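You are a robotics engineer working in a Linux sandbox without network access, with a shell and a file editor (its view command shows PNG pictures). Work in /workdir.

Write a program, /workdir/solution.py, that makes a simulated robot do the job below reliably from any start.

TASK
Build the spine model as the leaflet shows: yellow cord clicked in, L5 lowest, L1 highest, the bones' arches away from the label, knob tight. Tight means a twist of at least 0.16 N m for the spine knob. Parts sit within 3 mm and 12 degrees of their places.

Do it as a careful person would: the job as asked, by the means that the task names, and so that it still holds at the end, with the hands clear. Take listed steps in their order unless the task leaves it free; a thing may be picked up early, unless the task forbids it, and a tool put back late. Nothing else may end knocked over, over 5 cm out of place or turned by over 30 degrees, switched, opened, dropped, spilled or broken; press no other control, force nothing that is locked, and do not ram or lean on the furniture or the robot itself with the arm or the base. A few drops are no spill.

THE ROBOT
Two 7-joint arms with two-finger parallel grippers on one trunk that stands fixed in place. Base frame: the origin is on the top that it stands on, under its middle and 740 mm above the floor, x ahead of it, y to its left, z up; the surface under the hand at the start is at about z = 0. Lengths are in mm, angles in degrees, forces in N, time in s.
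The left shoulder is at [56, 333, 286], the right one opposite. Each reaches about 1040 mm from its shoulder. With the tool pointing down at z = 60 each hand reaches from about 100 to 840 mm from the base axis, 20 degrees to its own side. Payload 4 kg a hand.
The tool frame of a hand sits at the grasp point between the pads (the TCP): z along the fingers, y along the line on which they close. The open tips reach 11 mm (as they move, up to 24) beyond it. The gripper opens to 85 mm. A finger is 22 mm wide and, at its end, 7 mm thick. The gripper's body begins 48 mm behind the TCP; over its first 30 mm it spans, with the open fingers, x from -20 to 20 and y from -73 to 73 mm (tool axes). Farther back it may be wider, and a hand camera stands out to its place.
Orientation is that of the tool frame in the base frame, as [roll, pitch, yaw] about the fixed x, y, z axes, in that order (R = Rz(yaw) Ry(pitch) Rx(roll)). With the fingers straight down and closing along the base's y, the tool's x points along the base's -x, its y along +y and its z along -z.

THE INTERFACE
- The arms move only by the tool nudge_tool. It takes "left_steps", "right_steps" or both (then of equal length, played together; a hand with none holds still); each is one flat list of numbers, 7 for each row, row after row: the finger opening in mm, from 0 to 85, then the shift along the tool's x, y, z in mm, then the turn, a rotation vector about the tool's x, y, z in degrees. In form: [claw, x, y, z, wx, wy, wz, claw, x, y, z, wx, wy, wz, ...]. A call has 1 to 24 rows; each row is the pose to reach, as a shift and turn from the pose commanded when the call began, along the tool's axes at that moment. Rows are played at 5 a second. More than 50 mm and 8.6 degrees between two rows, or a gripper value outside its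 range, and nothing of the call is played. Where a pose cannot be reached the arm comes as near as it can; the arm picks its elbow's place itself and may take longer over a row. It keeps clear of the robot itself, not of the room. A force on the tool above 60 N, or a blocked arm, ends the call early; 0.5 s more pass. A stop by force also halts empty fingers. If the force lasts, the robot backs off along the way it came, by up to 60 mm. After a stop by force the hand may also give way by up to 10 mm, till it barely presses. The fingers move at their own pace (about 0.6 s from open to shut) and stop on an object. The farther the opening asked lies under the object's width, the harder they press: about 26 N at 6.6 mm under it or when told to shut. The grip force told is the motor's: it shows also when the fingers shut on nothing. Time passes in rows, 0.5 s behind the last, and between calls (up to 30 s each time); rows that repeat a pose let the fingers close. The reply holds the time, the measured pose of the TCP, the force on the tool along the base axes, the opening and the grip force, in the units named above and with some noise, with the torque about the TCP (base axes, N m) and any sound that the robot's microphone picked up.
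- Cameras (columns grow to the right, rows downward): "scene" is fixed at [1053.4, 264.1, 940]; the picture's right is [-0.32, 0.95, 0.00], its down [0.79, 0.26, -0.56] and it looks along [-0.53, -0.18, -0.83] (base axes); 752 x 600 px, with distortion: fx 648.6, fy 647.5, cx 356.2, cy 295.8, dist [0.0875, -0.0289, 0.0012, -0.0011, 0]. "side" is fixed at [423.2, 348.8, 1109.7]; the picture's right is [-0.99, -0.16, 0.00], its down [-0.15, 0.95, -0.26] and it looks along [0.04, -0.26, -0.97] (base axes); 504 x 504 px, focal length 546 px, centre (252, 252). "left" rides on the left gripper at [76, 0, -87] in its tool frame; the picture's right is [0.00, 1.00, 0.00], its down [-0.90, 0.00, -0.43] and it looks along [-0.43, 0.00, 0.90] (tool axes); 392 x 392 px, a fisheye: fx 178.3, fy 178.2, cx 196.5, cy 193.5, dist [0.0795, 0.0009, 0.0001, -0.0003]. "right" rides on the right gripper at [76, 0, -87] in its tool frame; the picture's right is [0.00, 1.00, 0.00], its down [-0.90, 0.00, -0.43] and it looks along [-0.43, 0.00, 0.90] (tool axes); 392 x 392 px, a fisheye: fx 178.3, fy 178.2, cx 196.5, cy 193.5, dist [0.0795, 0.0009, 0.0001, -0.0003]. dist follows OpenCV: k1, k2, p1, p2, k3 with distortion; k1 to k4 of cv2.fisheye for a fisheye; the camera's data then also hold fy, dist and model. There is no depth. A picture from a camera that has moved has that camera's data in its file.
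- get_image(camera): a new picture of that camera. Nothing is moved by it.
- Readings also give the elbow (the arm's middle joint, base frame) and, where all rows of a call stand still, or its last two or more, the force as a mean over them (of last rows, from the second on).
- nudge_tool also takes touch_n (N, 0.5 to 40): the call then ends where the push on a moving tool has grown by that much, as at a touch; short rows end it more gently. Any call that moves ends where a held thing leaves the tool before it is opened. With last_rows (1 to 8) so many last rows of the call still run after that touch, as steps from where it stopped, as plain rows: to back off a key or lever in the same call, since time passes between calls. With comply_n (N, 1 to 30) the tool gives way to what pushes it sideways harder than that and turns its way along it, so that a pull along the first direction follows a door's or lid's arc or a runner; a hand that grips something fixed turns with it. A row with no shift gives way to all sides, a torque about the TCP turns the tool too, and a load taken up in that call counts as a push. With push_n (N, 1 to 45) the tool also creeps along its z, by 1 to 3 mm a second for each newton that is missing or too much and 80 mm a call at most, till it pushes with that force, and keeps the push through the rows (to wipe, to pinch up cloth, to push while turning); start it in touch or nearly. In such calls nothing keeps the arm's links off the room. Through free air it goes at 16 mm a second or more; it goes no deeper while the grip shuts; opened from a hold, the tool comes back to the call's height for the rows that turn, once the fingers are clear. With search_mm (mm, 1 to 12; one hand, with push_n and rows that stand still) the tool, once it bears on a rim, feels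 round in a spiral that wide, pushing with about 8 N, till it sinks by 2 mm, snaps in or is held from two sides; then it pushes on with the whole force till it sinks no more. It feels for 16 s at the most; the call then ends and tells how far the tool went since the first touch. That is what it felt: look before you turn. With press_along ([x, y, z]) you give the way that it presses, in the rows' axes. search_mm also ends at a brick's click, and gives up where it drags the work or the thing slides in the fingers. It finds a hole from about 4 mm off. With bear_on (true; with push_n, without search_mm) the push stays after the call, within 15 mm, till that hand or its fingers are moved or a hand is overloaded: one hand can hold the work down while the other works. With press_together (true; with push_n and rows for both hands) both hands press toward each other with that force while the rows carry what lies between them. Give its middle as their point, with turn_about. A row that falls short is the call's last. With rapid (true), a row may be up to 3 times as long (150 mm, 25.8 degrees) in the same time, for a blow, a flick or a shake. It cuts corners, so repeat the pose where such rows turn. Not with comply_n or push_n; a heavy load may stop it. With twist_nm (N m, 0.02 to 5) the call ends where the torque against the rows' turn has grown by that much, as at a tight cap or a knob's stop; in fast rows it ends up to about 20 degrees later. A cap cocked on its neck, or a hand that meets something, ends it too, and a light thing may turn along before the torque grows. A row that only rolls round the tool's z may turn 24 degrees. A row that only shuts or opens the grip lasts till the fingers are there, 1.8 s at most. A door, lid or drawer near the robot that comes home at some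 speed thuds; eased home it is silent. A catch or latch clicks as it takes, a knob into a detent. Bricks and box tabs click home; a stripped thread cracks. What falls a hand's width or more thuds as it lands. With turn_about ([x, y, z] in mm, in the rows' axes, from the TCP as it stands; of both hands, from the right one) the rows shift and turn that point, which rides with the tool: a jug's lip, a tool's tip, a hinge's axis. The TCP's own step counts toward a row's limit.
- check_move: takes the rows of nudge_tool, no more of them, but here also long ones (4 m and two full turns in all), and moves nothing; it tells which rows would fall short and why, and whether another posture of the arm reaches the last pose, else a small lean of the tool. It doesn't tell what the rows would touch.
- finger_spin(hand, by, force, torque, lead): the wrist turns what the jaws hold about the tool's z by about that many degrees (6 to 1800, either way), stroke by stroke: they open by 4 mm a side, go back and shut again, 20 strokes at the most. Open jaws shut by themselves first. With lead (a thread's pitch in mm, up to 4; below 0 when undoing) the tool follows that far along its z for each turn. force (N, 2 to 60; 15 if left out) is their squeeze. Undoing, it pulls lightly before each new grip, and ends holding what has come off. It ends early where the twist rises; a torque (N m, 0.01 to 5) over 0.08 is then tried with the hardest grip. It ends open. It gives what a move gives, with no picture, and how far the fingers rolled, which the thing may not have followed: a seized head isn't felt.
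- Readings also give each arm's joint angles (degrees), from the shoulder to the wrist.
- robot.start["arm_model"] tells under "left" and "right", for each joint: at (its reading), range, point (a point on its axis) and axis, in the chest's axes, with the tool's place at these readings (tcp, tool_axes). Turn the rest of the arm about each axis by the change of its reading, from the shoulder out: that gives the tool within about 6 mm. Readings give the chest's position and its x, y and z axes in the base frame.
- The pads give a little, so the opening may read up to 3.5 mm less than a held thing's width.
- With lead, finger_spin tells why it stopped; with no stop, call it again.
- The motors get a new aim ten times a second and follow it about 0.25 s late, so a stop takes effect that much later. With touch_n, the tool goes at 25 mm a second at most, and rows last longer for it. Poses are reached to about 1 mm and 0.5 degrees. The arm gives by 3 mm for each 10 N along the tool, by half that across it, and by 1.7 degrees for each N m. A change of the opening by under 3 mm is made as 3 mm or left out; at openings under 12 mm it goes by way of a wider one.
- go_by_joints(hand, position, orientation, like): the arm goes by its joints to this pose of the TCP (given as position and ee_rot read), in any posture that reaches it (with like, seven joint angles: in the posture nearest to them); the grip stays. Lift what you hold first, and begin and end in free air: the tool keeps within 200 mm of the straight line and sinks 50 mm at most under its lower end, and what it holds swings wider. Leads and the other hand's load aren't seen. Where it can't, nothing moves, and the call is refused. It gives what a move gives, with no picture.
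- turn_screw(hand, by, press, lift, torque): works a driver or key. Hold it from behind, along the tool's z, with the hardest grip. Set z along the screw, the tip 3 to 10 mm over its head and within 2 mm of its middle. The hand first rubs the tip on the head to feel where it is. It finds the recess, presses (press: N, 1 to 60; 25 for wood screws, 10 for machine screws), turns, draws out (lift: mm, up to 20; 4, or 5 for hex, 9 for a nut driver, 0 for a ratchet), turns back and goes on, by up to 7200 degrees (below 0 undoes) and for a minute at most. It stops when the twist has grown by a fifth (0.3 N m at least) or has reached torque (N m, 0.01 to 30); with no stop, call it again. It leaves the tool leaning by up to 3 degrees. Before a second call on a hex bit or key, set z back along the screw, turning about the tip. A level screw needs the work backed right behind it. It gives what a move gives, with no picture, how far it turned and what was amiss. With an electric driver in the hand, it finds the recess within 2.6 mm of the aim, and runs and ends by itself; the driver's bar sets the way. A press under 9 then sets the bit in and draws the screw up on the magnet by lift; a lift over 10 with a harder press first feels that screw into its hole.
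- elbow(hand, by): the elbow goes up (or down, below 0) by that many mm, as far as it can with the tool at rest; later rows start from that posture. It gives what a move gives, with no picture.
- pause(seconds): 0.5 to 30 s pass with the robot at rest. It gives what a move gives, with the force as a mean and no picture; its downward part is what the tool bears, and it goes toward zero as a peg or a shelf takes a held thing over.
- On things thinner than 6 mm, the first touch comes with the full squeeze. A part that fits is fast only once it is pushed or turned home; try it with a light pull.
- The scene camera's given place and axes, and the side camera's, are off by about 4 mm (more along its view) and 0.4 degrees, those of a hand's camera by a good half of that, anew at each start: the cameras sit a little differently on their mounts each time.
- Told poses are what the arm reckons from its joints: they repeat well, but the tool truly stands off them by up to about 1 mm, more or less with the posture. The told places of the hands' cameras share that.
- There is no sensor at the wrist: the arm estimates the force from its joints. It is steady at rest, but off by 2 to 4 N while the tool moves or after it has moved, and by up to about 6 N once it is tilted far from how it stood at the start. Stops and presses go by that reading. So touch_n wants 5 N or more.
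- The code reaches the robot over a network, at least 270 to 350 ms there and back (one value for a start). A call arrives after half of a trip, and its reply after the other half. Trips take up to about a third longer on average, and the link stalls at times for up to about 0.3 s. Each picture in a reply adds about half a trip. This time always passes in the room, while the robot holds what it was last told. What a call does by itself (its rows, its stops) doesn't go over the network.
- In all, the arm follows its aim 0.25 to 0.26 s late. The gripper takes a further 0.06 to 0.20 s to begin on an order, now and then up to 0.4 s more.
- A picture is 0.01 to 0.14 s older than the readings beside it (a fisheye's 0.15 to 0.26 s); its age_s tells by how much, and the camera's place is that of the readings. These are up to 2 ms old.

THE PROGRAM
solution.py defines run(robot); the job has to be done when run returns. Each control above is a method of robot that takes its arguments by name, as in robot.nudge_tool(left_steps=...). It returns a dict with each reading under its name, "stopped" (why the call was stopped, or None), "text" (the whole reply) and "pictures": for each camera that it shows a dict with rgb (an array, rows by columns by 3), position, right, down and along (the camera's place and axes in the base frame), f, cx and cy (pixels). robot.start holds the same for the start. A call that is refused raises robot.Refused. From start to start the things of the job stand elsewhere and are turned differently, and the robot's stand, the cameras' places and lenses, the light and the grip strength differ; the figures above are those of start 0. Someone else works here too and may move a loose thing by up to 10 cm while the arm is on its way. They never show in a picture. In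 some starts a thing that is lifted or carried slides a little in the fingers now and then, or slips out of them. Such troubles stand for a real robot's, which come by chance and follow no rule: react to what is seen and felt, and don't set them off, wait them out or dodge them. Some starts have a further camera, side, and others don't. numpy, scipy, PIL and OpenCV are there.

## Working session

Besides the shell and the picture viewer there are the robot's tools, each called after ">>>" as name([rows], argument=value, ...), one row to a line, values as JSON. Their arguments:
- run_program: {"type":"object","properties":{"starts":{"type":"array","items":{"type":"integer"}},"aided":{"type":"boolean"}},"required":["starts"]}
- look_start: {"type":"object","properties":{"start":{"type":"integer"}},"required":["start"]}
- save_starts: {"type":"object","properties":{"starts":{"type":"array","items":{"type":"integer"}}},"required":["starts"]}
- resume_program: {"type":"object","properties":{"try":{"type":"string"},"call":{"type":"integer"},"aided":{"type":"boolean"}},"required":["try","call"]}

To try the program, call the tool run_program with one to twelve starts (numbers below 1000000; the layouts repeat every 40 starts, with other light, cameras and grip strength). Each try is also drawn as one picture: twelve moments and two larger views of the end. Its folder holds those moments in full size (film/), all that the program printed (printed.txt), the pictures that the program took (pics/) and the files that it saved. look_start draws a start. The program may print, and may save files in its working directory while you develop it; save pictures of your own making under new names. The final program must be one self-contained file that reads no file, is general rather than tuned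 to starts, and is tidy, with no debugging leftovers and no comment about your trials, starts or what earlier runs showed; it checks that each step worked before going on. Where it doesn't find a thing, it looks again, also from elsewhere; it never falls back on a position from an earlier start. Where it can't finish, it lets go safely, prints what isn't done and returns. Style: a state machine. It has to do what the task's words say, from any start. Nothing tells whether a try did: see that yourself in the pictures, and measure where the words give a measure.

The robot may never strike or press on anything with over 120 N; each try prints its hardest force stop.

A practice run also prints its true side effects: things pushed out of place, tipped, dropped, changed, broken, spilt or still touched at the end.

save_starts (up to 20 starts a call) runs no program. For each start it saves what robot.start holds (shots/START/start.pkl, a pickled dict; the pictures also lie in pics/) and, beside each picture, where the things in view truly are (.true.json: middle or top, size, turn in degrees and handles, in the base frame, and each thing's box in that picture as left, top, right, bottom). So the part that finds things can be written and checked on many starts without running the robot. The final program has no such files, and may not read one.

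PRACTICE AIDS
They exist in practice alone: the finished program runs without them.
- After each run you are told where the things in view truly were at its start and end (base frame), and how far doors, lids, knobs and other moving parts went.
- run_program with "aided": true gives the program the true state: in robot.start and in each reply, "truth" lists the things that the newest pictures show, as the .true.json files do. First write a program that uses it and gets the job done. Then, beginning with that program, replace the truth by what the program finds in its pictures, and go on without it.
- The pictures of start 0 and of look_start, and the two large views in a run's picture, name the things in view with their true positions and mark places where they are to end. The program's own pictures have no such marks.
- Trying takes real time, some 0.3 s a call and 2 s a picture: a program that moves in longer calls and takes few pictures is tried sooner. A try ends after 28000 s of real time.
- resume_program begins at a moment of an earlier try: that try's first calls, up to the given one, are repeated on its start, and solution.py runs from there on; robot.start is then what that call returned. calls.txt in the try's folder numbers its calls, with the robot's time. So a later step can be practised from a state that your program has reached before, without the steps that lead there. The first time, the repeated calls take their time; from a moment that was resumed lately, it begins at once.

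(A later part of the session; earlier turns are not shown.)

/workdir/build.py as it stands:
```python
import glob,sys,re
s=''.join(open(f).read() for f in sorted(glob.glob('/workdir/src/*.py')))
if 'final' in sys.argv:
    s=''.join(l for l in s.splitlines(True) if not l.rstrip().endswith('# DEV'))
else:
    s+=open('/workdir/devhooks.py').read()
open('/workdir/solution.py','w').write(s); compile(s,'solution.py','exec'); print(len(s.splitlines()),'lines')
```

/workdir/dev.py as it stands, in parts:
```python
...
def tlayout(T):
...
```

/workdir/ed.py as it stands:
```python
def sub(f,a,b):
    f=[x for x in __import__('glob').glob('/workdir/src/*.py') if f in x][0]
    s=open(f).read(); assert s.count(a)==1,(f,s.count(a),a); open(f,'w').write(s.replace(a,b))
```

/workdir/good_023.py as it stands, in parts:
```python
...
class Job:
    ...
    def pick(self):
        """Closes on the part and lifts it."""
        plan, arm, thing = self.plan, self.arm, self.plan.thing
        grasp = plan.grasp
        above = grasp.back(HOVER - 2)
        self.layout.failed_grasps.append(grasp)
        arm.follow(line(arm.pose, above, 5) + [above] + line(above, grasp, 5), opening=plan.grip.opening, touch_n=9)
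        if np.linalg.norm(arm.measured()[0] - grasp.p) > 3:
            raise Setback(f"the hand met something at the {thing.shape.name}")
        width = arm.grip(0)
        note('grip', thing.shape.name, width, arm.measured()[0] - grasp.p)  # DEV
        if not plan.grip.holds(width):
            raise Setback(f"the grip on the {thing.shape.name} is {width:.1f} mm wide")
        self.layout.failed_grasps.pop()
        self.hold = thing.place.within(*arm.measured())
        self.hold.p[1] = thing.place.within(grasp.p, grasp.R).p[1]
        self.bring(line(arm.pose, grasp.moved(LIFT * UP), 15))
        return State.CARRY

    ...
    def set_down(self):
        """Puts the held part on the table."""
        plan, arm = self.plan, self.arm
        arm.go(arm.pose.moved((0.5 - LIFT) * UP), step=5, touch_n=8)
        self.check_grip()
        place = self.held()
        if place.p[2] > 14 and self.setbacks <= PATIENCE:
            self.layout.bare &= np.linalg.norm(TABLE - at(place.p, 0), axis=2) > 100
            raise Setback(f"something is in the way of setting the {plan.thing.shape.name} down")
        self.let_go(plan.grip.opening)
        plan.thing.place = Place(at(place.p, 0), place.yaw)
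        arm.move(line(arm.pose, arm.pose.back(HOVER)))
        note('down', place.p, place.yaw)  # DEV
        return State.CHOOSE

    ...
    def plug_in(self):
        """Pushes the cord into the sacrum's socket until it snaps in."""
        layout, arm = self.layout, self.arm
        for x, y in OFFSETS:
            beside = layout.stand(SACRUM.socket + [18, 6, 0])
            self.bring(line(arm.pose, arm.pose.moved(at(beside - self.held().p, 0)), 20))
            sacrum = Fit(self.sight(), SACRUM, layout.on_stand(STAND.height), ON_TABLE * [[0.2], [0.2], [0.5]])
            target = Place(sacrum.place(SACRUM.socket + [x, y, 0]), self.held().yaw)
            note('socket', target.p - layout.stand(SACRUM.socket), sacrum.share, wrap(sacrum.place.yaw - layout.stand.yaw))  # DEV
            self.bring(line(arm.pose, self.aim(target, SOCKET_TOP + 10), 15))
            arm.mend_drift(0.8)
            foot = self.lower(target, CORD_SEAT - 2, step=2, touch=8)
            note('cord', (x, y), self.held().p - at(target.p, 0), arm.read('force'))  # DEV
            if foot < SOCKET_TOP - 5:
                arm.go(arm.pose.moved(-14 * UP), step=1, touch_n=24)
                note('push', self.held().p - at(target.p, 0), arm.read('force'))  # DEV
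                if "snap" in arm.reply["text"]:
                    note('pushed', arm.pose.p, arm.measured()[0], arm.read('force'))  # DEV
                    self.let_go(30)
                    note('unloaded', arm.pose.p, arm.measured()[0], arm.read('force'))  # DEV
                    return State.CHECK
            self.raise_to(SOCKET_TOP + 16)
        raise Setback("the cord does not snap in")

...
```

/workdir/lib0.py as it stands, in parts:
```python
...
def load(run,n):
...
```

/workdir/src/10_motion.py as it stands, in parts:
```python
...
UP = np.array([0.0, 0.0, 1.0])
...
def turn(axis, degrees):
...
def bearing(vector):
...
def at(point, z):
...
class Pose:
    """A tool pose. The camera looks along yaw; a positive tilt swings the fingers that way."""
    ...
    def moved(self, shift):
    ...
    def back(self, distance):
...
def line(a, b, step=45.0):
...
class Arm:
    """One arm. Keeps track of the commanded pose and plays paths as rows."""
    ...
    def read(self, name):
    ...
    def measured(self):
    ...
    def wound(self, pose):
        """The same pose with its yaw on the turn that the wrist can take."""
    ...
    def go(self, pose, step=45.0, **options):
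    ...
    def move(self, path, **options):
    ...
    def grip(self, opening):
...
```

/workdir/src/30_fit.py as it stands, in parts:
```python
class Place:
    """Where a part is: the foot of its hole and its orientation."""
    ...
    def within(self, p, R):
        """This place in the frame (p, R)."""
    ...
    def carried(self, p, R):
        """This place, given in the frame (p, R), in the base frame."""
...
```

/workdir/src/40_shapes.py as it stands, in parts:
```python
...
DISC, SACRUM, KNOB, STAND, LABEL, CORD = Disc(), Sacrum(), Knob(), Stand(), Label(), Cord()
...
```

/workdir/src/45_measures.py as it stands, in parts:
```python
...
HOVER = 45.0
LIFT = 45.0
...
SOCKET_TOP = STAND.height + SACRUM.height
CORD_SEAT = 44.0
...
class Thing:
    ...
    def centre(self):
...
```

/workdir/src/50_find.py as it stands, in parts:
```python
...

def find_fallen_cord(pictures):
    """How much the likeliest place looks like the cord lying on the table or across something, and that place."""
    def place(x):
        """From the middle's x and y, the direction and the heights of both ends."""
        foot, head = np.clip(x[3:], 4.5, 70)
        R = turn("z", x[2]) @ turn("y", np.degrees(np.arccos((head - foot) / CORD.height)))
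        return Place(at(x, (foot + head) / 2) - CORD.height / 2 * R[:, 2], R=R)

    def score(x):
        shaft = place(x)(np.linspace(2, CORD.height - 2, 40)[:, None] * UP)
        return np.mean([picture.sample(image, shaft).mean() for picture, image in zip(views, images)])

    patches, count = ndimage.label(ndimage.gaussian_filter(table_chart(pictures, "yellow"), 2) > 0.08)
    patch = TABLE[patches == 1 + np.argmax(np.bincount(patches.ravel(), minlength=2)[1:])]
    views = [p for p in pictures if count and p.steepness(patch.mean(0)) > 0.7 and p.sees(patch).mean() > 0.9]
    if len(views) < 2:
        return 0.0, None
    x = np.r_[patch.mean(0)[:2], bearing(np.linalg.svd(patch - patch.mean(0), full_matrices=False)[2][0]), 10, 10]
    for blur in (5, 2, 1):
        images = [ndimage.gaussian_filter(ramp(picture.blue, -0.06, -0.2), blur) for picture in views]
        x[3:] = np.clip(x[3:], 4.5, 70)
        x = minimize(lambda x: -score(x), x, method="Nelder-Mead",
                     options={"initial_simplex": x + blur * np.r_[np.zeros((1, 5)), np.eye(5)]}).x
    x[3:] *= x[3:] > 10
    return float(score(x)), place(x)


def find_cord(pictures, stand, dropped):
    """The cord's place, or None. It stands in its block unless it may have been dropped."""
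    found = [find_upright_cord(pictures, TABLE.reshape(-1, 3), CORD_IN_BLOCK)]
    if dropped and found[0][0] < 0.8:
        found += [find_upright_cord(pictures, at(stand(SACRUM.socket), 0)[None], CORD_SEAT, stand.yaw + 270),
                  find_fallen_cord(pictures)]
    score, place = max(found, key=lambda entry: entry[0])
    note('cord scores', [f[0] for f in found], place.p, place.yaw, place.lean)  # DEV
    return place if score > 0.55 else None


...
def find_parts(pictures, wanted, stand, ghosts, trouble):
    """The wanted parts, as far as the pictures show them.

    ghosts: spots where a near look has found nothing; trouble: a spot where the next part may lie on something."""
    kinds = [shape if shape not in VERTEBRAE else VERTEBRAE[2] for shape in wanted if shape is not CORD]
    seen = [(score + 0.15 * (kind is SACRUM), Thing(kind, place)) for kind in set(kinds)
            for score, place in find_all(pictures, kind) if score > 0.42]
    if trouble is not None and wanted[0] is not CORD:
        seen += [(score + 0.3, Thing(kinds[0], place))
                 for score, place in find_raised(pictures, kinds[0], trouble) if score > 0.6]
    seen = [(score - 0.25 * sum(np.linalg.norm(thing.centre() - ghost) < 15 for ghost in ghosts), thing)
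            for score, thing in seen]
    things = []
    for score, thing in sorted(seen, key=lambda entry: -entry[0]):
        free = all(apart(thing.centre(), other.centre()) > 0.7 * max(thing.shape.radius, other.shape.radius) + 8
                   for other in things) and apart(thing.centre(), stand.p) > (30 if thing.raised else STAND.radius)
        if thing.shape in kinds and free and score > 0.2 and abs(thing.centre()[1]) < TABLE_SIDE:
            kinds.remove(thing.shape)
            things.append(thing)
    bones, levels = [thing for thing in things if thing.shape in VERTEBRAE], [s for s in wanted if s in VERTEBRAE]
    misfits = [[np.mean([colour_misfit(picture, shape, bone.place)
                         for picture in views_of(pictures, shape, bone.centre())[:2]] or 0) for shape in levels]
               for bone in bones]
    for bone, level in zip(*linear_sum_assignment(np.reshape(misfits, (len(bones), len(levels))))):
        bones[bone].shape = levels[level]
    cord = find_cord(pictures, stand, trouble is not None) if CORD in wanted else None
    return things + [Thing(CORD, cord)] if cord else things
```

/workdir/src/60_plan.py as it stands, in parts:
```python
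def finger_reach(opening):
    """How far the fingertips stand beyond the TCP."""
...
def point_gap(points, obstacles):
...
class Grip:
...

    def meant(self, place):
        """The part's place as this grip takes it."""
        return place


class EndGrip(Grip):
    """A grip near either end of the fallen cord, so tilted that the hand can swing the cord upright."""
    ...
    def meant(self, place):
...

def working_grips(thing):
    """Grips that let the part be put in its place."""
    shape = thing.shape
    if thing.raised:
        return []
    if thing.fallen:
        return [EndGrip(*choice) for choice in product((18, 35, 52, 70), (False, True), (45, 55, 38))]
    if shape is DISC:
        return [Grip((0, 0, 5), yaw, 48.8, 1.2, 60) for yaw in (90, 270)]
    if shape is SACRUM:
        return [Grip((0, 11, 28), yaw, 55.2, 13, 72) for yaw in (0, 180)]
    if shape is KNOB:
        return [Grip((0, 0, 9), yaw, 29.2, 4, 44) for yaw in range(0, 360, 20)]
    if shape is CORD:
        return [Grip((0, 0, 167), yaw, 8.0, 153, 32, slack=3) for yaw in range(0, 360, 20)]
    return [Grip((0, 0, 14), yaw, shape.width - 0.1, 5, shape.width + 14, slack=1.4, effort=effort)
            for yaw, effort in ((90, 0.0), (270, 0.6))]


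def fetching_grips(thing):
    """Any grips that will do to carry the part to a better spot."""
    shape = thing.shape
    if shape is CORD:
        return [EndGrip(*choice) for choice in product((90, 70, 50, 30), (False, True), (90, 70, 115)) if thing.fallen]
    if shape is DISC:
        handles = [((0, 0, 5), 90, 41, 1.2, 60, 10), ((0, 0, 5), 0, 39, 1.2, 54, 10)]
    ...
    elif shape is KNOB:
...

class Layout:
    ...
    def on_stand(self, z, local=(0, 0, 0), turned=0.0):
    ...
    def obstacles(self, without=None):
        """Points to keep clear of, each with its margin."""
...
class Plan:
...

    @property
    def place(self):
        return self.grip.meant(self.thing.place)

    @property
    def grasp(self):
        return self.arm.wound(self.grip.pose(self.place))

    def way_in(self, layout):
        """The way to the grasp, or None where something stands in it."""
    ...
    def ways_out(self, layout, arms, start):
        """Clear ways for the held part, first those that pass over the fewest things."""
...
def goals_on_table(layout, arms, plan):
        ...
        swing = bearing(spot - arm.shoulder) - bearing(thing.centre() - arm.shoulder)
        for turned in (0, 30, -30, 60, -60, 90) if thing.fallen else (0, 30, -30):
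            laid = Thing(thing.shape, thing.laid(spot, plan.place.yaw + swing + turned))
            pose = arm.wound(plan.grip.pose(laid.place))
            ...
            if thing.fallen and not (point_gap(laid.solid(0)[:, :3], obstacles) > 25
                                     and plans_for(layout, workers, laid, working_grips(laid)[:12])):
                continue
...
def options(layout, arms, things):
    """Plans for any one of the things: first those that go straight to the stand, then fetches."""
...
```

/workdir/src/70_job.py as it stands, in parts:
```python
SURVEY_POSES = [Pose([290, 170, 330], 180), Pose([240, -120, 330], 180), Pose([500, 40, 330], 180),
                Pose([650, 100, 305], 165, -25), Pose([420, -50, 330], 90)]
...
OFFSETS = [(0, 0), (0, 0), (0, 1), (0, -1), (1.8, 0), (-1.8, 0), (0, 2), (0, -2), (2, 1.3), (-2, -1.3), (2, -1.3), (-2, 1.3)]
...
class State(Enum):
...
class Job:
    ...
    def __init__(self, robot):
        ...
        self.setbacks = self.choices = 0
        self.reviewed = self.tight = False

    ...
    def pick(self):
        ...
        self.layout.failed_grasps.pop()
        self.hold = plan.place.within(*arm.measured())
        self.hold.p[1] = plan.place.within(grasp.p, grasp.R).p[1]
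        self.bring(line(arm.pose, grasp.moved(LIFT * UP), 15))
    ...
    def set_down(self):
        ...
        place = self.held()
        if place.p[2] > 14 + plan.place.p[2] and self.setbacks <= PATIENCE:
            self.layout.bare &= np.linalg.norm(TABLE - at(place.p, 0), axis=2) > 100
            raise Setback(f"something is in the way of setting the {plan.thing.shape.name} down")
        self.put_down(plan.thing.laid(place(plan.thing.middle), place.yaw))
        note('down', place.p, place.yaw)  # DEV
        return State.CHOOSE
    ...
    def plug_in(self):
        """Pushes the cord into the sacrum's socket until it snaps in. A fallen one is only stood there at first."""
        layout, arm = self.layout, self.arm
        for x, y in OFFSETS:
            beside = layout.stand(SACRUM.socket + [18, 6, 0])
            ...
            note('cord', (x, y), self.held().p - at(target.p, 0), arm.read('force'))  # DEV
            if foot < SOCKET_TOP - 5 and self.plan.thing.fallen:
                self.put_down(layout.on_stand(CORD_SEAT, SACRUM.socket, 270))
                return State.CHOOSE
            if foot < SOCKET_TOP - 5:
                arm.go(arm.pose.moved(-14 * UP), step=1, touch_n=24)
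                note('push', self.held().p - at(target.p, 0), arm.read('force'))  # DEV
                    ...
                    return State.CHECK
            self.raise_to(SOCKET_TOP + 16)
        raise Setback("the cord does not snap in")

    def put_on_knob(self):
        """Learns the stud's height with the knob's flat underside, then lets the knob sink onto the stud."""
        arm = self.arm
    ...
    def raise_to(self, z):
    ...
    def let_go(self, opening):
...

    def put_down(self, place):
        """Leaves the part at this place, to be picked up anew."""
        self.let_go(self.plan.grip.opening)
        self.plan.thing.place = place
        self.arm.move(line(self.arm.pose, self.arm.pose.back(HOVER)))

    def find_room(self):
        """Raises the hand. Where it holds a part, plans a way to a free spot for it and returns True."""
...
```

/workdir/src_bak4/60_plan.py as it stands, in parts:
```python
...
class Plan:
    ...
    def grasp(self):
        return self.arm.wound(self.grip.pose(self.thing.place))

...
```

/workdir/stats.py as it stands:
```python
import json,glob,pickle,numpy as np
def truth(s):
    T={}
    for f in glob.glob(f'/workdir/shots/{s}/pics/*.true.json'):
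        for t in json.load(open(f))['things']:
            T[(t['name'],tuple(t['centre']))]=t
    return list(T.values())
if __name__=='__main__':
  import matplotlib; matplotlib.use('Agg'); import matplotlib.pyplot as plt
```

```bash
cd /workdir; for s in 64 74 73 71 75 65; do echo == $s; awk '/CHAOS/{f=1} f' runs/027_start$s/log.txt | grep -v " stand \[\|drift\|cannot" | cut -c1-150 | head -$([ $s = 73 ] && echo 70 || echo 24); done
```

```text
== 64
145 p18 CHAOS any cord [393.0 -23.5 127.8]
147 p18   reply carry [392.1 -23.5 305.3] 20.4 (heard: thud, thud)
147 p18 SETBACK carry test release 
175 p26 cord scores (0.31 0.00 0.97) [339.9 -172.8 4.50] 47.8 90.0
186 p27 cord scores (0.27 0.00 0.96) [340.2 -172.9 4.50] 47.8 90.0
196 p28 cord scores (0.24 0.00 0.97) [339.9 -172.9 4.50] 47.9 90.0
214 p29 cord scores (0.22 0.00 0.97) [339.7 -173.2 4.50] 48.1 90.0
228 p30 cord scores (0.22 0.00 0.97) [339.7 -173.2 4.50] 48.1 90.0
242 p31 cord scores (0.23 0.00 0.97) [339.7 -173.2 4.50] 48.1 90.0
242 p31 survey 13 [595.8 11.5 0.00] 82.9 leaflet 0.90 [756.0 -180.0 0.00] -176.0 ((disc [388.2 74.3]) (disc [177.5 95.2]) (disc [203.1 -207.9]) (disc 
242 p31 plan cord left  [0.00 0.00 161.0] 0.00 55 [342.4 -170.2 27.3] 288.6 [545.4 17.8 245.0] 25.6 32 40
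266 p33 near cord [1.68 2.11 0.00] -0.14 1.00
272 p33 grip cord 8.90 [-0.10 0.22 0.52]
285 p34 held cord 0.97 [-1.54 1.62 1.84] [-0.56 -0.82 0.00]
285 p34 socket [0.60 -1.68 20.0] 0.73 0.56
291 p34 cord (0 0) [0.73 -1.37 44.7] [0.10 -1.30 0.70]
296 p34   rejected cord left False 180.0 0.00 True 204.7
296 p34 plan cord left  [0.00 0.00 167.0] 0.00 0.00 [568.0 15.0 221.4] 24.7 [568.0 15.0 247.4] 24.7 2 5
303 p36 near cord [-2.35 -5.99 0.00] 0.00 0.36
309 p36 grip cord 0.00 [-0.35 -0.36 -0.38]
309 p36 SETBACK pick the grip on the cord is 0.0 mm wide 
339 p44 cord scores (0.37 0.16 0.15) [584.8 1.89 6.00] 0.00 0.00
351 p45 cord scores (0.38 0.15 0.13) [584.8 1.79 6.00] 0.00 0.00
364 p46 cord scores (0.38 0.15 0.13) [584.8 1.79 6.00] 0.00 0.00
== 74
174 p19 CHAOS any cord [266.2 28.4 126.5]
175 p19   reply carry [265.2 30.4 304.0] 19.6 (heard: thud)
175 p19 SETBACK carry test release 
214 p27 cord scores (0.25 0.03 0.84) [266.1 38.3 4.50] 110.8 86.0
214 p27 survey 8 [443.8 37.6 0.00] 76.8 leaflet 0.91 [644.0 -180.0 0.00] 180.0 ((disc [225.4 0.28]) (disc [251.8 269.5]) (disc [273.7 -123.0]) (disc [
234 p27 plan cord right  [0.00 0.00 144.0] 0.00 55 [259.3 56.4 28.7] 132.0 [394.4 49.2 228.0] 61.8 15 23
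243 p29 near cord [-0.36 -0.93 0.00] -0.09 1.00
249 p29 grip cord 8.80 [0.26 -0.38 0.21]
257 p30 held cord 0.90 [0.47 -0.96 -0.57] [-0.15 0.28 0.00]
257 p30 socket [1.13 -2.44 20.0] 0.70 -1.59
263 p30 cord (0 0) [-0.04 -0.83 45.6] [4.40 -1.70 4.60]
267 p30 plan cord right  [0.00 0.00 167.0] 0.00 0.00 [416.6 44.0 221.4] 59.6 [416.6 44.0 247.4] 59.6 2 5
270 p31 MOVED cord [416.6 44.0 44.0]
311 p39 cord scores (0.36 0.23 0.19) [418.6 67.8 6.00] 0.00 0.00
326 p40 cord scores (0.36 0.22 0.26) [418.5 67.9 6.00] 0.00 0.00
338 p41 cord scores (0.33 0.20 0.25) [418.6 67.7 6.00] 0.00 0.00
358 p42 cord scores (0.35 0.23 0.14) [417.1 68.3 6.00] 0.00 0.00
372 p43 cord scores (0.35 0.23 0.22) [417.1 68.3 6.00] 0.00 0.00
388 p44 cord scores (0.35 0.21 0.13) [417.6 69.1 6.00] 0.00 0.00
388 p44 survey 13 [442.9 36.0 0.00] 76.3 leaflet 0.92 [644.0 -180.0 0.00] 180.0 ((disc [217.2 179.9]) (disc [226.8 1.58]) (disc [253.8 267.3]) (disc [
388 p44 SETBACK choose the cord is not to be seen 
438 p52 cord scores (0.36 0.21 0.18) [421.8 78.9 6.00] 0.00 0.00
454 p53 cord scores (0.36 0.21 0.26) [422.1 78.0 6.00] 0.00 0.00
468 p54 cord scores (0.33 0.19 0.11) [422.2 78.2 6.00] 0.00 0.00
== 73
141 p18 CHAOS any cord [220.8 -36.5 127.5]
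142 p18   reply carry [220.0 -36.4 304.8] 20.3 (heard: thud)
142 p18 SETBACK carry test release 
170 p26 cord scores (0.98) [221.6 -35.4 6.00] 0.00 0.00
170 p26 survey 8 [447.2 26.0 0.00] -178.1 leaflet 0.89 [732.0 -184.0 0.00] 172.0 ((disc [255.0 111.1]) (disc [323.6 -73.2]) (disc [412.1 156.1]) (L2 [
170 p26 plan cord left  [0.00 0.00 167.0] 0.00 0.00 [221.6 -35.4 183.4] 66.2 [448.1 -1.94 247.4] 132.4 13 19
187 p28 near cord [-3.84 0.37 0.00] 0.00 1.00
193 p28 grip cord 8.80 [0.37 0.15 0.12]
200 p29 held cord 0.93 [-1.97 0.23 -0.01] [-0.04 -0.67 0.00]
200 p29 socket [0.64 0.45 20.0] 0.58 0.35
206 p29 cord (0 0) [-0.05 -0.32 51.8] [0.20 1.70 0.30]
208 p30 held cord 1.00 [-0.17 0.71 -0.00] [-0.22 -0.04 -0.00]
208 p30 socket [1.14 0.63 20.0] 0.60 -0.13
214 p30 cord (0 0) [0.54 0.32 51.5] [-0.50 0.30 -0.80]
217 p31 held cord 1.00 [0.94 0.30 0.01] [-0.03 0.35 0.00]
217 p31 socket [1.53 -0.21 20.0] 0.62 1.63
222 p31 cord (0 1) [-0.02 0.11 51.2] [-0.30 1.30 2.00]
225 p32 held cord 0.97 [0.16 -0.64 0.00] [0.08 0.07 0.00]
225 p32 socket [1.55 1.65 20.0] 0.57 1.40
230 p32 cord (0 -1) [0.12 -1.85 51.6] [-1.40 1.10 1.90]
234 p33 held cord 0.93 [0.10 -0.01 0.00] [0.03 0.05 0.00]
234 p33 socket [-0.50 0.29 20.0] 0.57 1.15
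239 p33 cord (1.80 0) [0.32 0.29 51.3] [-0.80 2.10 0.20]
242 p34 held cord 1.00 [1.32 0.11 -0.00] [-0.08 0.48 0.00]
242 p34 socket [2.28 0.85 20.0] 0.62 -0.33
246 p34 cord (-1.80 0) [1.79 -1.23 62.1] [-0.70 0.20 -0.60]
249 p35 held cord 1.00 [-0.91 0.14 0.00] [0.03 -0.30 -0.00]
249 p35 socket [0.19 -0.96 20.0] 0.60 -0.89
254 p35 cord (0 2) [-0.94 0.41 51.5] [-1.30 2.60 0.40]
257 p36 held cord 1.00 [-0.95 -0.15 -0.00] [0.05 -0.31 0.00]
257 p36 socket [-0.04 2.69 20.0] 0.64 -1.03
261 p36 cord (0 -2) [0.57 0.61 62.0] [-1.00 1.90 0.90]
264 p37 held cord 1.00 [-0.14 0.32 -0.00] [-0.14 -0.03 -0.00]
264 p37 socket [-1.57 -0.91 20.0] 0.61 -0.59
270 p37 cord (2 1.30) [0.58 0.55 51.4] [-2.90 1.90 2.00]
272 p38 held cord 0.97 [-0.20 -0.39 0.00] [0.09 -0.05 0.00]
272 p38 socket [2.32 1.57 20.0] 0.61 -0.54
278 p38 cord (-2 -1.30) [-0.82 -0.59 51.5] [-0.60 2.50 1.10]
280 p39 held cord 1.00 [0.90 0.40 0.00] [-0.10 0.33 0.00]
280 p39 socket [-0.87 1.99 20.0] 0.69 0.39
286 p39 cord (2 -1.30) [1.00 -1.85 51.5] [-0.80 1.80 1.30]
289 p40 held cord 1.00 [1.16 -0.32 0.00] [0.08 0.42 -0.00]
289 p40 socket [2.58 -0.55 20.0] 0.48 0.07
294 p40 cord (-2 1.30) [-0.21 0.22 51.4] [0.00 2.10 0.50]
296 p40 SETBACK plug_in the cord does not snap in 
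306 p40 down [295.6 15.9 5.90] 13.0
308 p40 plan cord left  [0.00 0.00 167.0] 0.00 0.00 [295.6 15.9 177.4] 66.1 [448.1 -1.94 247.4] 132.4 11 15
313 p42 near cord [0.17 0.90 0.00] 0.00 1.00
318 p42 grip cord 8.80 [0.54 -0.83 0.32]
325 p43 held cord 1.00 [-0.56 0.93 -0.00] [-0.12 -0.19 0.00]
325 p43 socket [1.87 0.35 20.0] 0.65 1.01
331 p43 cord (0 0) [-0.08 0.26 45.4] [-0.10 1.40 4.00]
334 p43   reply plug_in [451.5 -3.50 221.8] 8.80 (heard: snap)
334 p43 push [1.63 -4.18 44.1] [-3.30 3.30 24.0]
334 p43 pushed [450.9 -1.18 205.7] [451.5 -3.50 221.8] [-3.30 3.30 24.0]
336 p43 unloaded [450.9 -1.18 205.7] [451.3 -3.30 221.8] [-0.80 1.00 -0.90]
340 p44 seated cord 0.93 
346 p44 real 320.3
== 71
137 p18 CHAOS any cord [371.0 84.8 126.6]
139 p18   reply carry [370.4 83.2 304.2] 19.5 (heard: thud)
139 p18 SETBACK carry test release 
166 p26 cord scores (0.15 0.01 0.86) [317.8 254.9 4.50] -100.5 90.0
166 p26 survey 8 [436.7 191.8 0.00] 98.3 leaflet 0.91 [740.0 -188.0 0.00] 176.0 ((disc [369.8 68.9]) (disc [388.8 -114.0]) (disc [230.1 60.9]) (disc [
166 p26   rejected cord left False 0.00 55 True 307.1
166 p26 plan cord left  [0.00 0.00 161.0] 0.00 45 [317.6 254.2 26.0] 95.9 [389.4 178.8 248.2] 49.0 14 22
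184 p28 near cord [0.86 -0.17 0.00] -1.31 1.00
189 p28 grip cord 9.00 [-0.18 0.31 0.98]
197 p29 held cord 1.00 [-1.96 -1.03 1.67] [0.27 -0.88 -0.00]
197 p29 socket [1.23 0.47 20.0] 0.62 -0.73
203 p29 cord (0 0) [0.48 0.12 43.0] [2.10 -0.40 2.00]
207 p29 plan cord left  [0.00 0.00 167.0] 0.00 0.00 [409.0 187.7 221.4] 30.5 [409.0 187.7 247.4] 30.5 2 5
213 p31 near cord [-1.31 -0.23 0.00] 0.00 0.94
218 p31 grip cord 9.00 [0.70 0.12 0.22]
223 p32 held cord 1.00 [-2.49 -0.62 -0.03] [0.14 -0.89 0.00]
223 p32 socket [-0.63 -0.43 20.0] 0.55 -1.30
228 p32 cord (0 0) [0.08 -0.15 54.4] [0.20 0.10 0.80]
230 p33 held cord 0.97 [1.79 0.49 0.02] [-0.15 0.61 -0.00]
230 p33 socket [-0.89 -0.82 20.0] 0.52 -0.79
236 p33 cord (0 0) [0.46 0.16 43.8] [0.40 0.80 2.20]
240 p33   reply plug_in [410.7 186.5 213.9] 9.00 (heard: snap)
240 p33 push [3.16 -0.12 36.3] [-0.90 2.00 17.8]
240 p33 pushed [409.0 187.1 205.6] [410.7 186.5 213.9] [-0.90 2.00 17.8]
== 75
142 p18 CHAOS any cord [354.2 -137.6 127.4]
144 p18   reply carry [353.9 -136.5 304.1] 19.6 (heard: thud)
144 p18 SETBACK carry test release 
171 p26 cord scores (0.21 0.02 0.97) [288.0 50.2 4.50] -63.1 90.0
171 p26 survey 8 [415.7 23.3 0.00] -175.9 leaflet 0.90 [684.0 -184.0 0.00] -174.0 ((disc [338.2 165.5]) (disc [493.8 -109.5]) (disc [183.9 -182.1]) (d
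171 p26   rejected cord right False 0.00 45 False 302.1
188 p26 plan cord right  [0.00 0.00 161.0] 0.00 55 [289.8 46.6 27.3] 301.7 [419.3 -27.3 245.0] 306.0 13 21
230 p34 mount [-0.78 0.28 -5.88 -0.29 0.28 -0.15] 0.17 ((disc 8) (stand 7) (L2 6) (disc 5) (L4 5) (disc 4) (disc 4))
230 p34   rejected cord right False 0.00 45 False 302.1
230 p34 plan cord right  [0.00 0.00 161.0] 0.00 55 [289.8 46.6 27.3] 301.7 [418.6 -27.1 245.0] 306.1 13 21
242 p36 near cord [2.01 -0.78 0.00] -0.94 1.00
247 p36 grip cord 8.80 [0.21 -0.32 0.52]
255 p37 held cord 1.00 [0.19 1.49 -0.23] [-0.07 0.10 -0.00]
255 p37 socket [1.69 -2.51 20.0] 0.67 -0.19
261 p37 cord (0 0) [0.31 1.51 44.7] [1.50 -1.50 6.00]
266 p37 plan cord right  [0.00 0.00 167.0] 0.00 0.00 [417.0 -4.36 221.4] 308.2 [417.0 -4.36 247.4] 308.2 2 5
272 p39 near cord [0.03 0.25 0.00] 0.00 0.94
277 p39 grip cord 8.80 [0.40 -0.39 0.12]
282 p40 held cord 0.90 [-0.88 0.61 -0.00] [-0.26 -0.31 0.00]
282 p40 socket [0.11 -0.06 20.0] 0.66 -1.66
287 p40 cord (0 0) [0.09 0.82 43.7] [-1.10 -0.10 3.40]
291 p40   reply plug_in [418.5 -4.10 217.3] 8.80 (heard: snap)
291 p40 push [0.62 2.80 39.8] [-3.90 -2.40 22.0]
291 p40 pushed [417.7 -4.71 205.5] [418.5 -4.10 217.3] [-3.90 -2.40 22.0]
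== 65
136 p18 CHAOS any cord [260.5 -54.3 128.1]
137 p18 SETBACK carry test release 
164 p26 cord scores (0.92) [256.8 -53.9 6.00] 0.00 0.00
164 p26 survey 8 [469.6 43.2 0.00] -176.1 leaflet 0.90 [724.0 -184.0 0.00] 180.0 ((disc [250.2 49.5]) (disc [251.6 -149.0]) (disc [347.7 -28.4]) (disc
164 p26 plan cord left  [0.00 0.00 167.0] 0.00 0.00 [256.8 -53.9 183.4] 62.9 [471.5 15.3 247.4] 131.4 13 17
180 p28 near cord [-3.49 0.06 0.00] 0.00 0.82
185 p28 grip cord 8.80 [-0.00 0.49 -0.08]
192 p29 held cord 1.00 [-6.05 0.28 -0.11] [-0.12 -2.11 -0.00]
192 p29 socket [-0.54 0.78 20.0] 0.62 -2.57
198 p29 cord (0 0) [0.62 -0.53 45.3] [-1.10 0.30 4.40]
202 p29   reply plug_in [472.4 14.2 218.1] 8.80 (heard: snap)
202 p29 push [1.98 -4.44 40.8] [-3.90 0.00 20.1]
202 p29 pushed [471.2 16.6 205.3] [472.4 14.2 218.1] [-3.90 0.00 20.1]
204 p29 unloaded [471.2 16.6 205.3] [472.5 14.2 218.0] [0.10 -0.60 -1.20]
207 p30 seated cord 1.00 
213 p30 real 185.0
```

```bash
cd /workdir; cat > /tmp/e.py <<'E'
from ed import sub
sub('job','''            if foot < SOCKET_TOP - 5 and self.plan.thing.fallen:
                self.put_down(layout.on_stand(CORD_SEAT, SACRUM.socket, 270))
                return State.CHOOSE
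            if foot < SOCKET_TOP - 5:
                arm.go(''','''            if foot < SOCKET_TOP - 5 + min(attempt, 4):
                pushes += 1
                arm.go(''')
sub('job','''        """Pushes the cord into the sacrum's socket until it snaps in. A fallen one is only stood there at first."""
        layout, arm = self.layout, self.arm
        for x, y in OFFSETS:''','''        """Pushes the cord into the sacrum's socket until it snaps in."""
        layout, arm, pushes = self.layout, self.arm, 0
        for attempt, (x, y) in enumerate(OFFSETS):''')
sub('job','''            self.raise_to(SOCKET_TOP + 16)
''','''            self.raise_to(SOCKET_TOP + 16)
            if pushes == 2 and self.plan.thing.fallen:
                self.wrong_end = True
                break
''')
sub('job','''        self.put_down(plan.thing.laid(place(plan.thing.middle), place.yaw))
''','''        self.let_go(plan.grip.opening)
        plan.thing.place = plan.thing.laid(place(plan.thing.middle), place.yaw + 180 * self.wrong_end)
        self.wrong_end = False
        arm.move(line(arm.pose, arm.pose.back(HOVER)))
''')
sub('job','''    def put_down(self, place):
        """Leaves the part at this place, to be picked up anew."""
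        self.let_go(self.plan.grip.opening)
        self.plan.thing.place = place
        self.arm.move(line(self.arm.pose, self.arm.pose.back(HOVER)))

''','')
sub('job','self.reviewed = self.tight = False','self.reviewed = self.tight = self.wrong_end = False')
sub('job','14 + plan.place.p[2]','14 + plan.thing.place.p[2]')
sub('job','''        self.hold = plan.place.within(*arm.measured())
        self.hold.p[1] = plan.place.within(grasp.p, grasp.R).p[1]''','''        self.hold = thing.place.within(*arm.measured())
        self.hold.p[1] = thing.place.within(grasp.p, grasp.R).p[1]''')
s=open('src/60_plan.py').read()
a=s.index('\n    def meant(self, place):\n        """The part'); b=s.index('def working_grips')
s=s[:a]+'''

class CordGrip(Grip):
    """A grip on the fallen cord. Its tilt is the one that the hand has with the cord upright."""

    def __init__(self, height, yaw, tilt, effort):
        super().__init__((0, 0, height), yaw, 8.0, 0, 24, tilt, slack=3)
        self.effort = effort

    def pose(self, place):
        tip = place(self.point - [11 * abs(np.cos(np.radians(self.tilt))) - 3.5, 0, 0])
        tilt = (self.tilt - place.lean) * np.cos(np.radians(self.yaw))
        return Pose(tip, place.yaw + self.yaw, tilt).back(finger_reach(self.width))


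'''+s[b:]
open('src/60_plan.py','w').write(s)
sub('plan','''        return [EndGrip(*choice) for choice in product((18, 35, 52, 70), (False, True), (45, 55, 38))]''','''        return [CordGrip(height, 0, tilt, abs(tilt - 42) / 20 - height / 30)
                for height, tilt in product((161, 144, 127), (45, 38, 55))]''')
sub('plan','''        return [EndGrip(*choice) for choice in product((90, 70, 50, 30), (False, True), (90, 70, 115)) if thing.fallen]''','''        return [CordGrip(height, yaw, tilt, abs(tilt - 90) / 15 + abs(height - 90) / 30)
                for height, yaw, tilt in product(range(30, 151, 20), (0, 180), (90, 68, 112)) if thing.fallen]''')
sub('plan','''    @property
    def place(self):
        return self.grip.meant(self.thing.place)

''','')
sub('plan','self.grip.pose(self.place))','self.grip.pose(self.thing.place))')
sub('plan','''        for turned in (0, 30, -30, 60, -60, 90) if thing.fallen else (0, 30, -30):
            laid = Thing(thing.shape, thing.laid(spot, plan.place.yaw + swing + turned))''','''        for turned in (0, 30, -30, 70, -70, 120, -120, 180) if thing.fallen else (0, 30, -30):
            laid = Thing(thing.shape, thing.laid(spot, thing.place.yaw + swing + turned))''')
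sub('plan','working_grips(laid)[:12]','working_grips(laid)')
sub('find','''def find_fallen_cord(pictures):
    """How much the likeliest place looks like the cord lying on the table or across something, and that place."""''','''def find_fallen_cord(pictures, spot):
    """How much the likeliest place looks like the cord lying on the table or across something, and that place.

    Its foot is the end nearer to the spot where it was dropped."""''')
sub('find','''    x = np.r_[patch.mean(0)[:2], bearing(np.linalg.svd(patch - patch.mean(0), full_matrices=False)[2][0]), 10, 10]
''','''    way = np.linalg.svd(patch - patch.mean(0), full_matrices=False)[2][0]
    x = np.r_[patch.mean(0)[:2], bearing(way if way @ (patch.mean(0) - spot) > 0 else -way), 10, 10]
''')
sub('find','''def find_cord(pictures, stand, dropped):
    """The cord's place, or None. It stands in its block unless it may have been dropped."""''','''def find_cord(pictures, stand, trouble):
    """The cord's place, or None. It stands in its block unless there has been trouble."""''')
sub('find','if dropped and found[0][0] < 0.8:','if trouble is not None and found[0][0] < 0.8:')
sub('find','find_fallen_cord(pictures)]','find_fallen_cord(pictures, trouble)]')
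sub('find','find_cord(pictures, stand, trouble is not None)','find_cord(pictures, stand, trouble)')
E
python - < /tmp/e.py; grep -n "plan.place\|\.meant\|EndGrip" src/*.py; cat > /tmp/a.py <<'E'
from dev import *
import time
from stats import truth
class Rb: pass
rng=np.random.default_rng(0)
for s in range(0,40):
    rb=Rb(); rb.start=pickle.load(open(f'shots/{s}/start.pkl','rb')); arms=[Arm(rb,'left'),Arm(rb,'right')]
    Lo=tlayout(truth(s)); Lo.loose=[t for t in Lo.loose if t.shape not in(CORD,SACRUM)]; Lo.built=[SACRUM]
    obs=Lo.obstacles()
    for _ in range(300):
        u=rng.uniform(); foot=Lo.block.p*(1-u)+Lo.stand.p*u; yaw=rng.uniform(0,360)
        pl=Place(at(foot,4.5),R=turn('z',yaw)@turn('y',90))
        if point_gap(pl(CORD.solid),obs)>4: break
    else: continue
    th=Thing(CORD,pl); Lo.loose.append(th)
    arms[0].pose=arms[0].wound(SURVEY_POSES[-1]); arms[1].pose=arms[1].parking; arms[1].parked=True
    t0=time.time(); out=[]
    for k in range(4):
        res=None
        for p in options(Lo,arms,[th]):
            w=p.way_in(Lo); wo=w and next(p.ways_out(Lo,arms,p.grasp.moved(LIFT*UP)),None)
            if wo: res=p; break
        if res is None: out.append('NONE'); break
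        out.append((res.arm.name,res.fetch,float(res.grip.point[2]),res.grip.tilt))
        if not res.fetch: break
        g=wo[-1].moved(-LIFT*UP); h=th.place.within(res.grasp.p,res.grasp.R).carried(g.p,g.R)
        th.place=th.laid(h(th.middle),h.yaw); out.append(th.centre().round())
    print(s,out,round(time.time()-t0,1))
E
python - < /tmp/a.py
```

```text
0 [('left', True, 150.0, 90), array([324., 252.,   4.]), ('left', False, 144.0, 45)] 13.1
1 [('left', True, 90.0, 90), array([292.,   4.,   4.]), ('left', False, 127.0, 55)] 5.7
2 [('left', True, 150.0, 90), array([632., -56.,   4.]), ('left', False, 161.0, 55)] 1.2
3 [('left', True, 110.0, 90), array([ 312., -212.,    4.]), ('left', False, 144.0, 55)] 1.5
4 [('left', True, 90.0, 90), array([608.,  52.,   4.]), ('left', False, 161.0, 45)] 0.8
5 [('left', False, 127.0, 55)] 0.9
6 [('left', True, 130.0, 90), array([432., 116.,   4.]), ('left', False, 161.0, 55)] 6.6
7 [('left', True, 130.0, 90), array([380., 140.,   4.]), ('left', False, 161.0, 45)] 0.7
8 [('left', True, 90.0, 90), array([288., -76.,   4.]), ('left', False, 127.0, 55)] 0.7
9 [('left', True, 90.0, 90), array([340., -44.,   4.]), ('left', False, 161.0, 55)] 4.7
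10 [('left', True, 90.0, 90), array([652.,  92.,   4.]), ('left', False, 127.0, 45)] 1.2
11 [('left', True, 90.0, 90), array([ 276., -176.,    4.]), ('left', False, 161.0, 55)] 2.8
12 [('left', True, 150.0, 90), array([308., 240.,   4.]), ('left', False, 161.0, 45)] 0.7
13 [('left', True, 90.0, 90), array([360., -64.,   4.]), ('right', False, 161.0, 45)] 1.1
14 [('left', False, 161.0, 55)] 0.3
15 [('right', False, 127.0, 55)] 0.2
16 [('left', True, 130.0, 90), array([300., -60.,   4.]), ('right', False, 161.0, 45)] 4.0
17 [('left', True, 30.0, 90), array([284., 124.,   4.]), ('left', False, 161.0, 45)] 1.8
18 [('left', True, 110.0, 90), array([ 324., -224.,    4.]), ('left', False, 127.0, 55)] 0.7
19 [('left', True, 90.0, 90), array([324., -56.,   4.]), ('left', False, 161.0, 55)] 0.7
20 [('left', False, 161.0, 45)] 0.2
21 ['NONE'] 0.1
22 [('left', True, 30.0, 90), array([ 340., -184.,    4.]), ('left', False, 161.0, 55)] 1.5
23 [('left', False, 161.0, 45)] 0.1
24 [('right', False, 161.0, 45)] 0.2
25 [('left', True, 150.0, 68), array([392., -96.,   4.]), ('right', False, 144.0, 55)] 0.9
26 [('right', False, 161.0, 55)] 0.2
27 [('left', True, 90.0, 90), array([300.,  -4.,   4.]), ('left', False, 161.0, 55)] 2.9
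28 [('left', True, 110.0, 90), array([ 400., -104.,    4.]), ('left', False, 161.0, 38)] 0.8
29 [('right', True, 150.0, 68), array([416., -92.,   4.]), ('right', False, 127.0, 55)] 0.6
30 [('left', True, 90.0, 90), array([ 296., -168.,    4.]), ('left', False, 161.0, 55)] 0.6
31 [('left', True, 110.0, 90), array([564., 124.,   4.]), ('left', False, 127.0, 55)] 3.0
32 [('left', True, 90.0, 90), array([ 324., -252.,    4.]), ('left', False, 127.0, 55)] 1.4
33 [('left', True, 90.0, 90), array([ 400., -104.,    4.]), ('left', False, 161.0, 55)] 2.4
34 [('left', False, 127.0, 55)] 0.2
35 [('left', True, 90.0, 90), array([ 412., -116.,    4.]), ('left', False, 144.0, 55)] 0.7
36 [('left', False, 127.0, 45)] 1.9
37 [('right', False, 127.0, 45)] 0.3
38 [('left', True, 130.0, 90), array([ 260., -132.,    4.]), ('left', False, 161.0, 55)] 1.7
39 [('left', True, 90.0, 90), array([ 348., -108.,    4.]), ('left', False, 144.0, 55)] 0.8
```

```bash
cd /workdir; python build.py; cat chaos.py >> solution.py; echo "CHAOS = {1: 'any'}; STOP = 2" >> solution.py
```

```text
1837 lines
```

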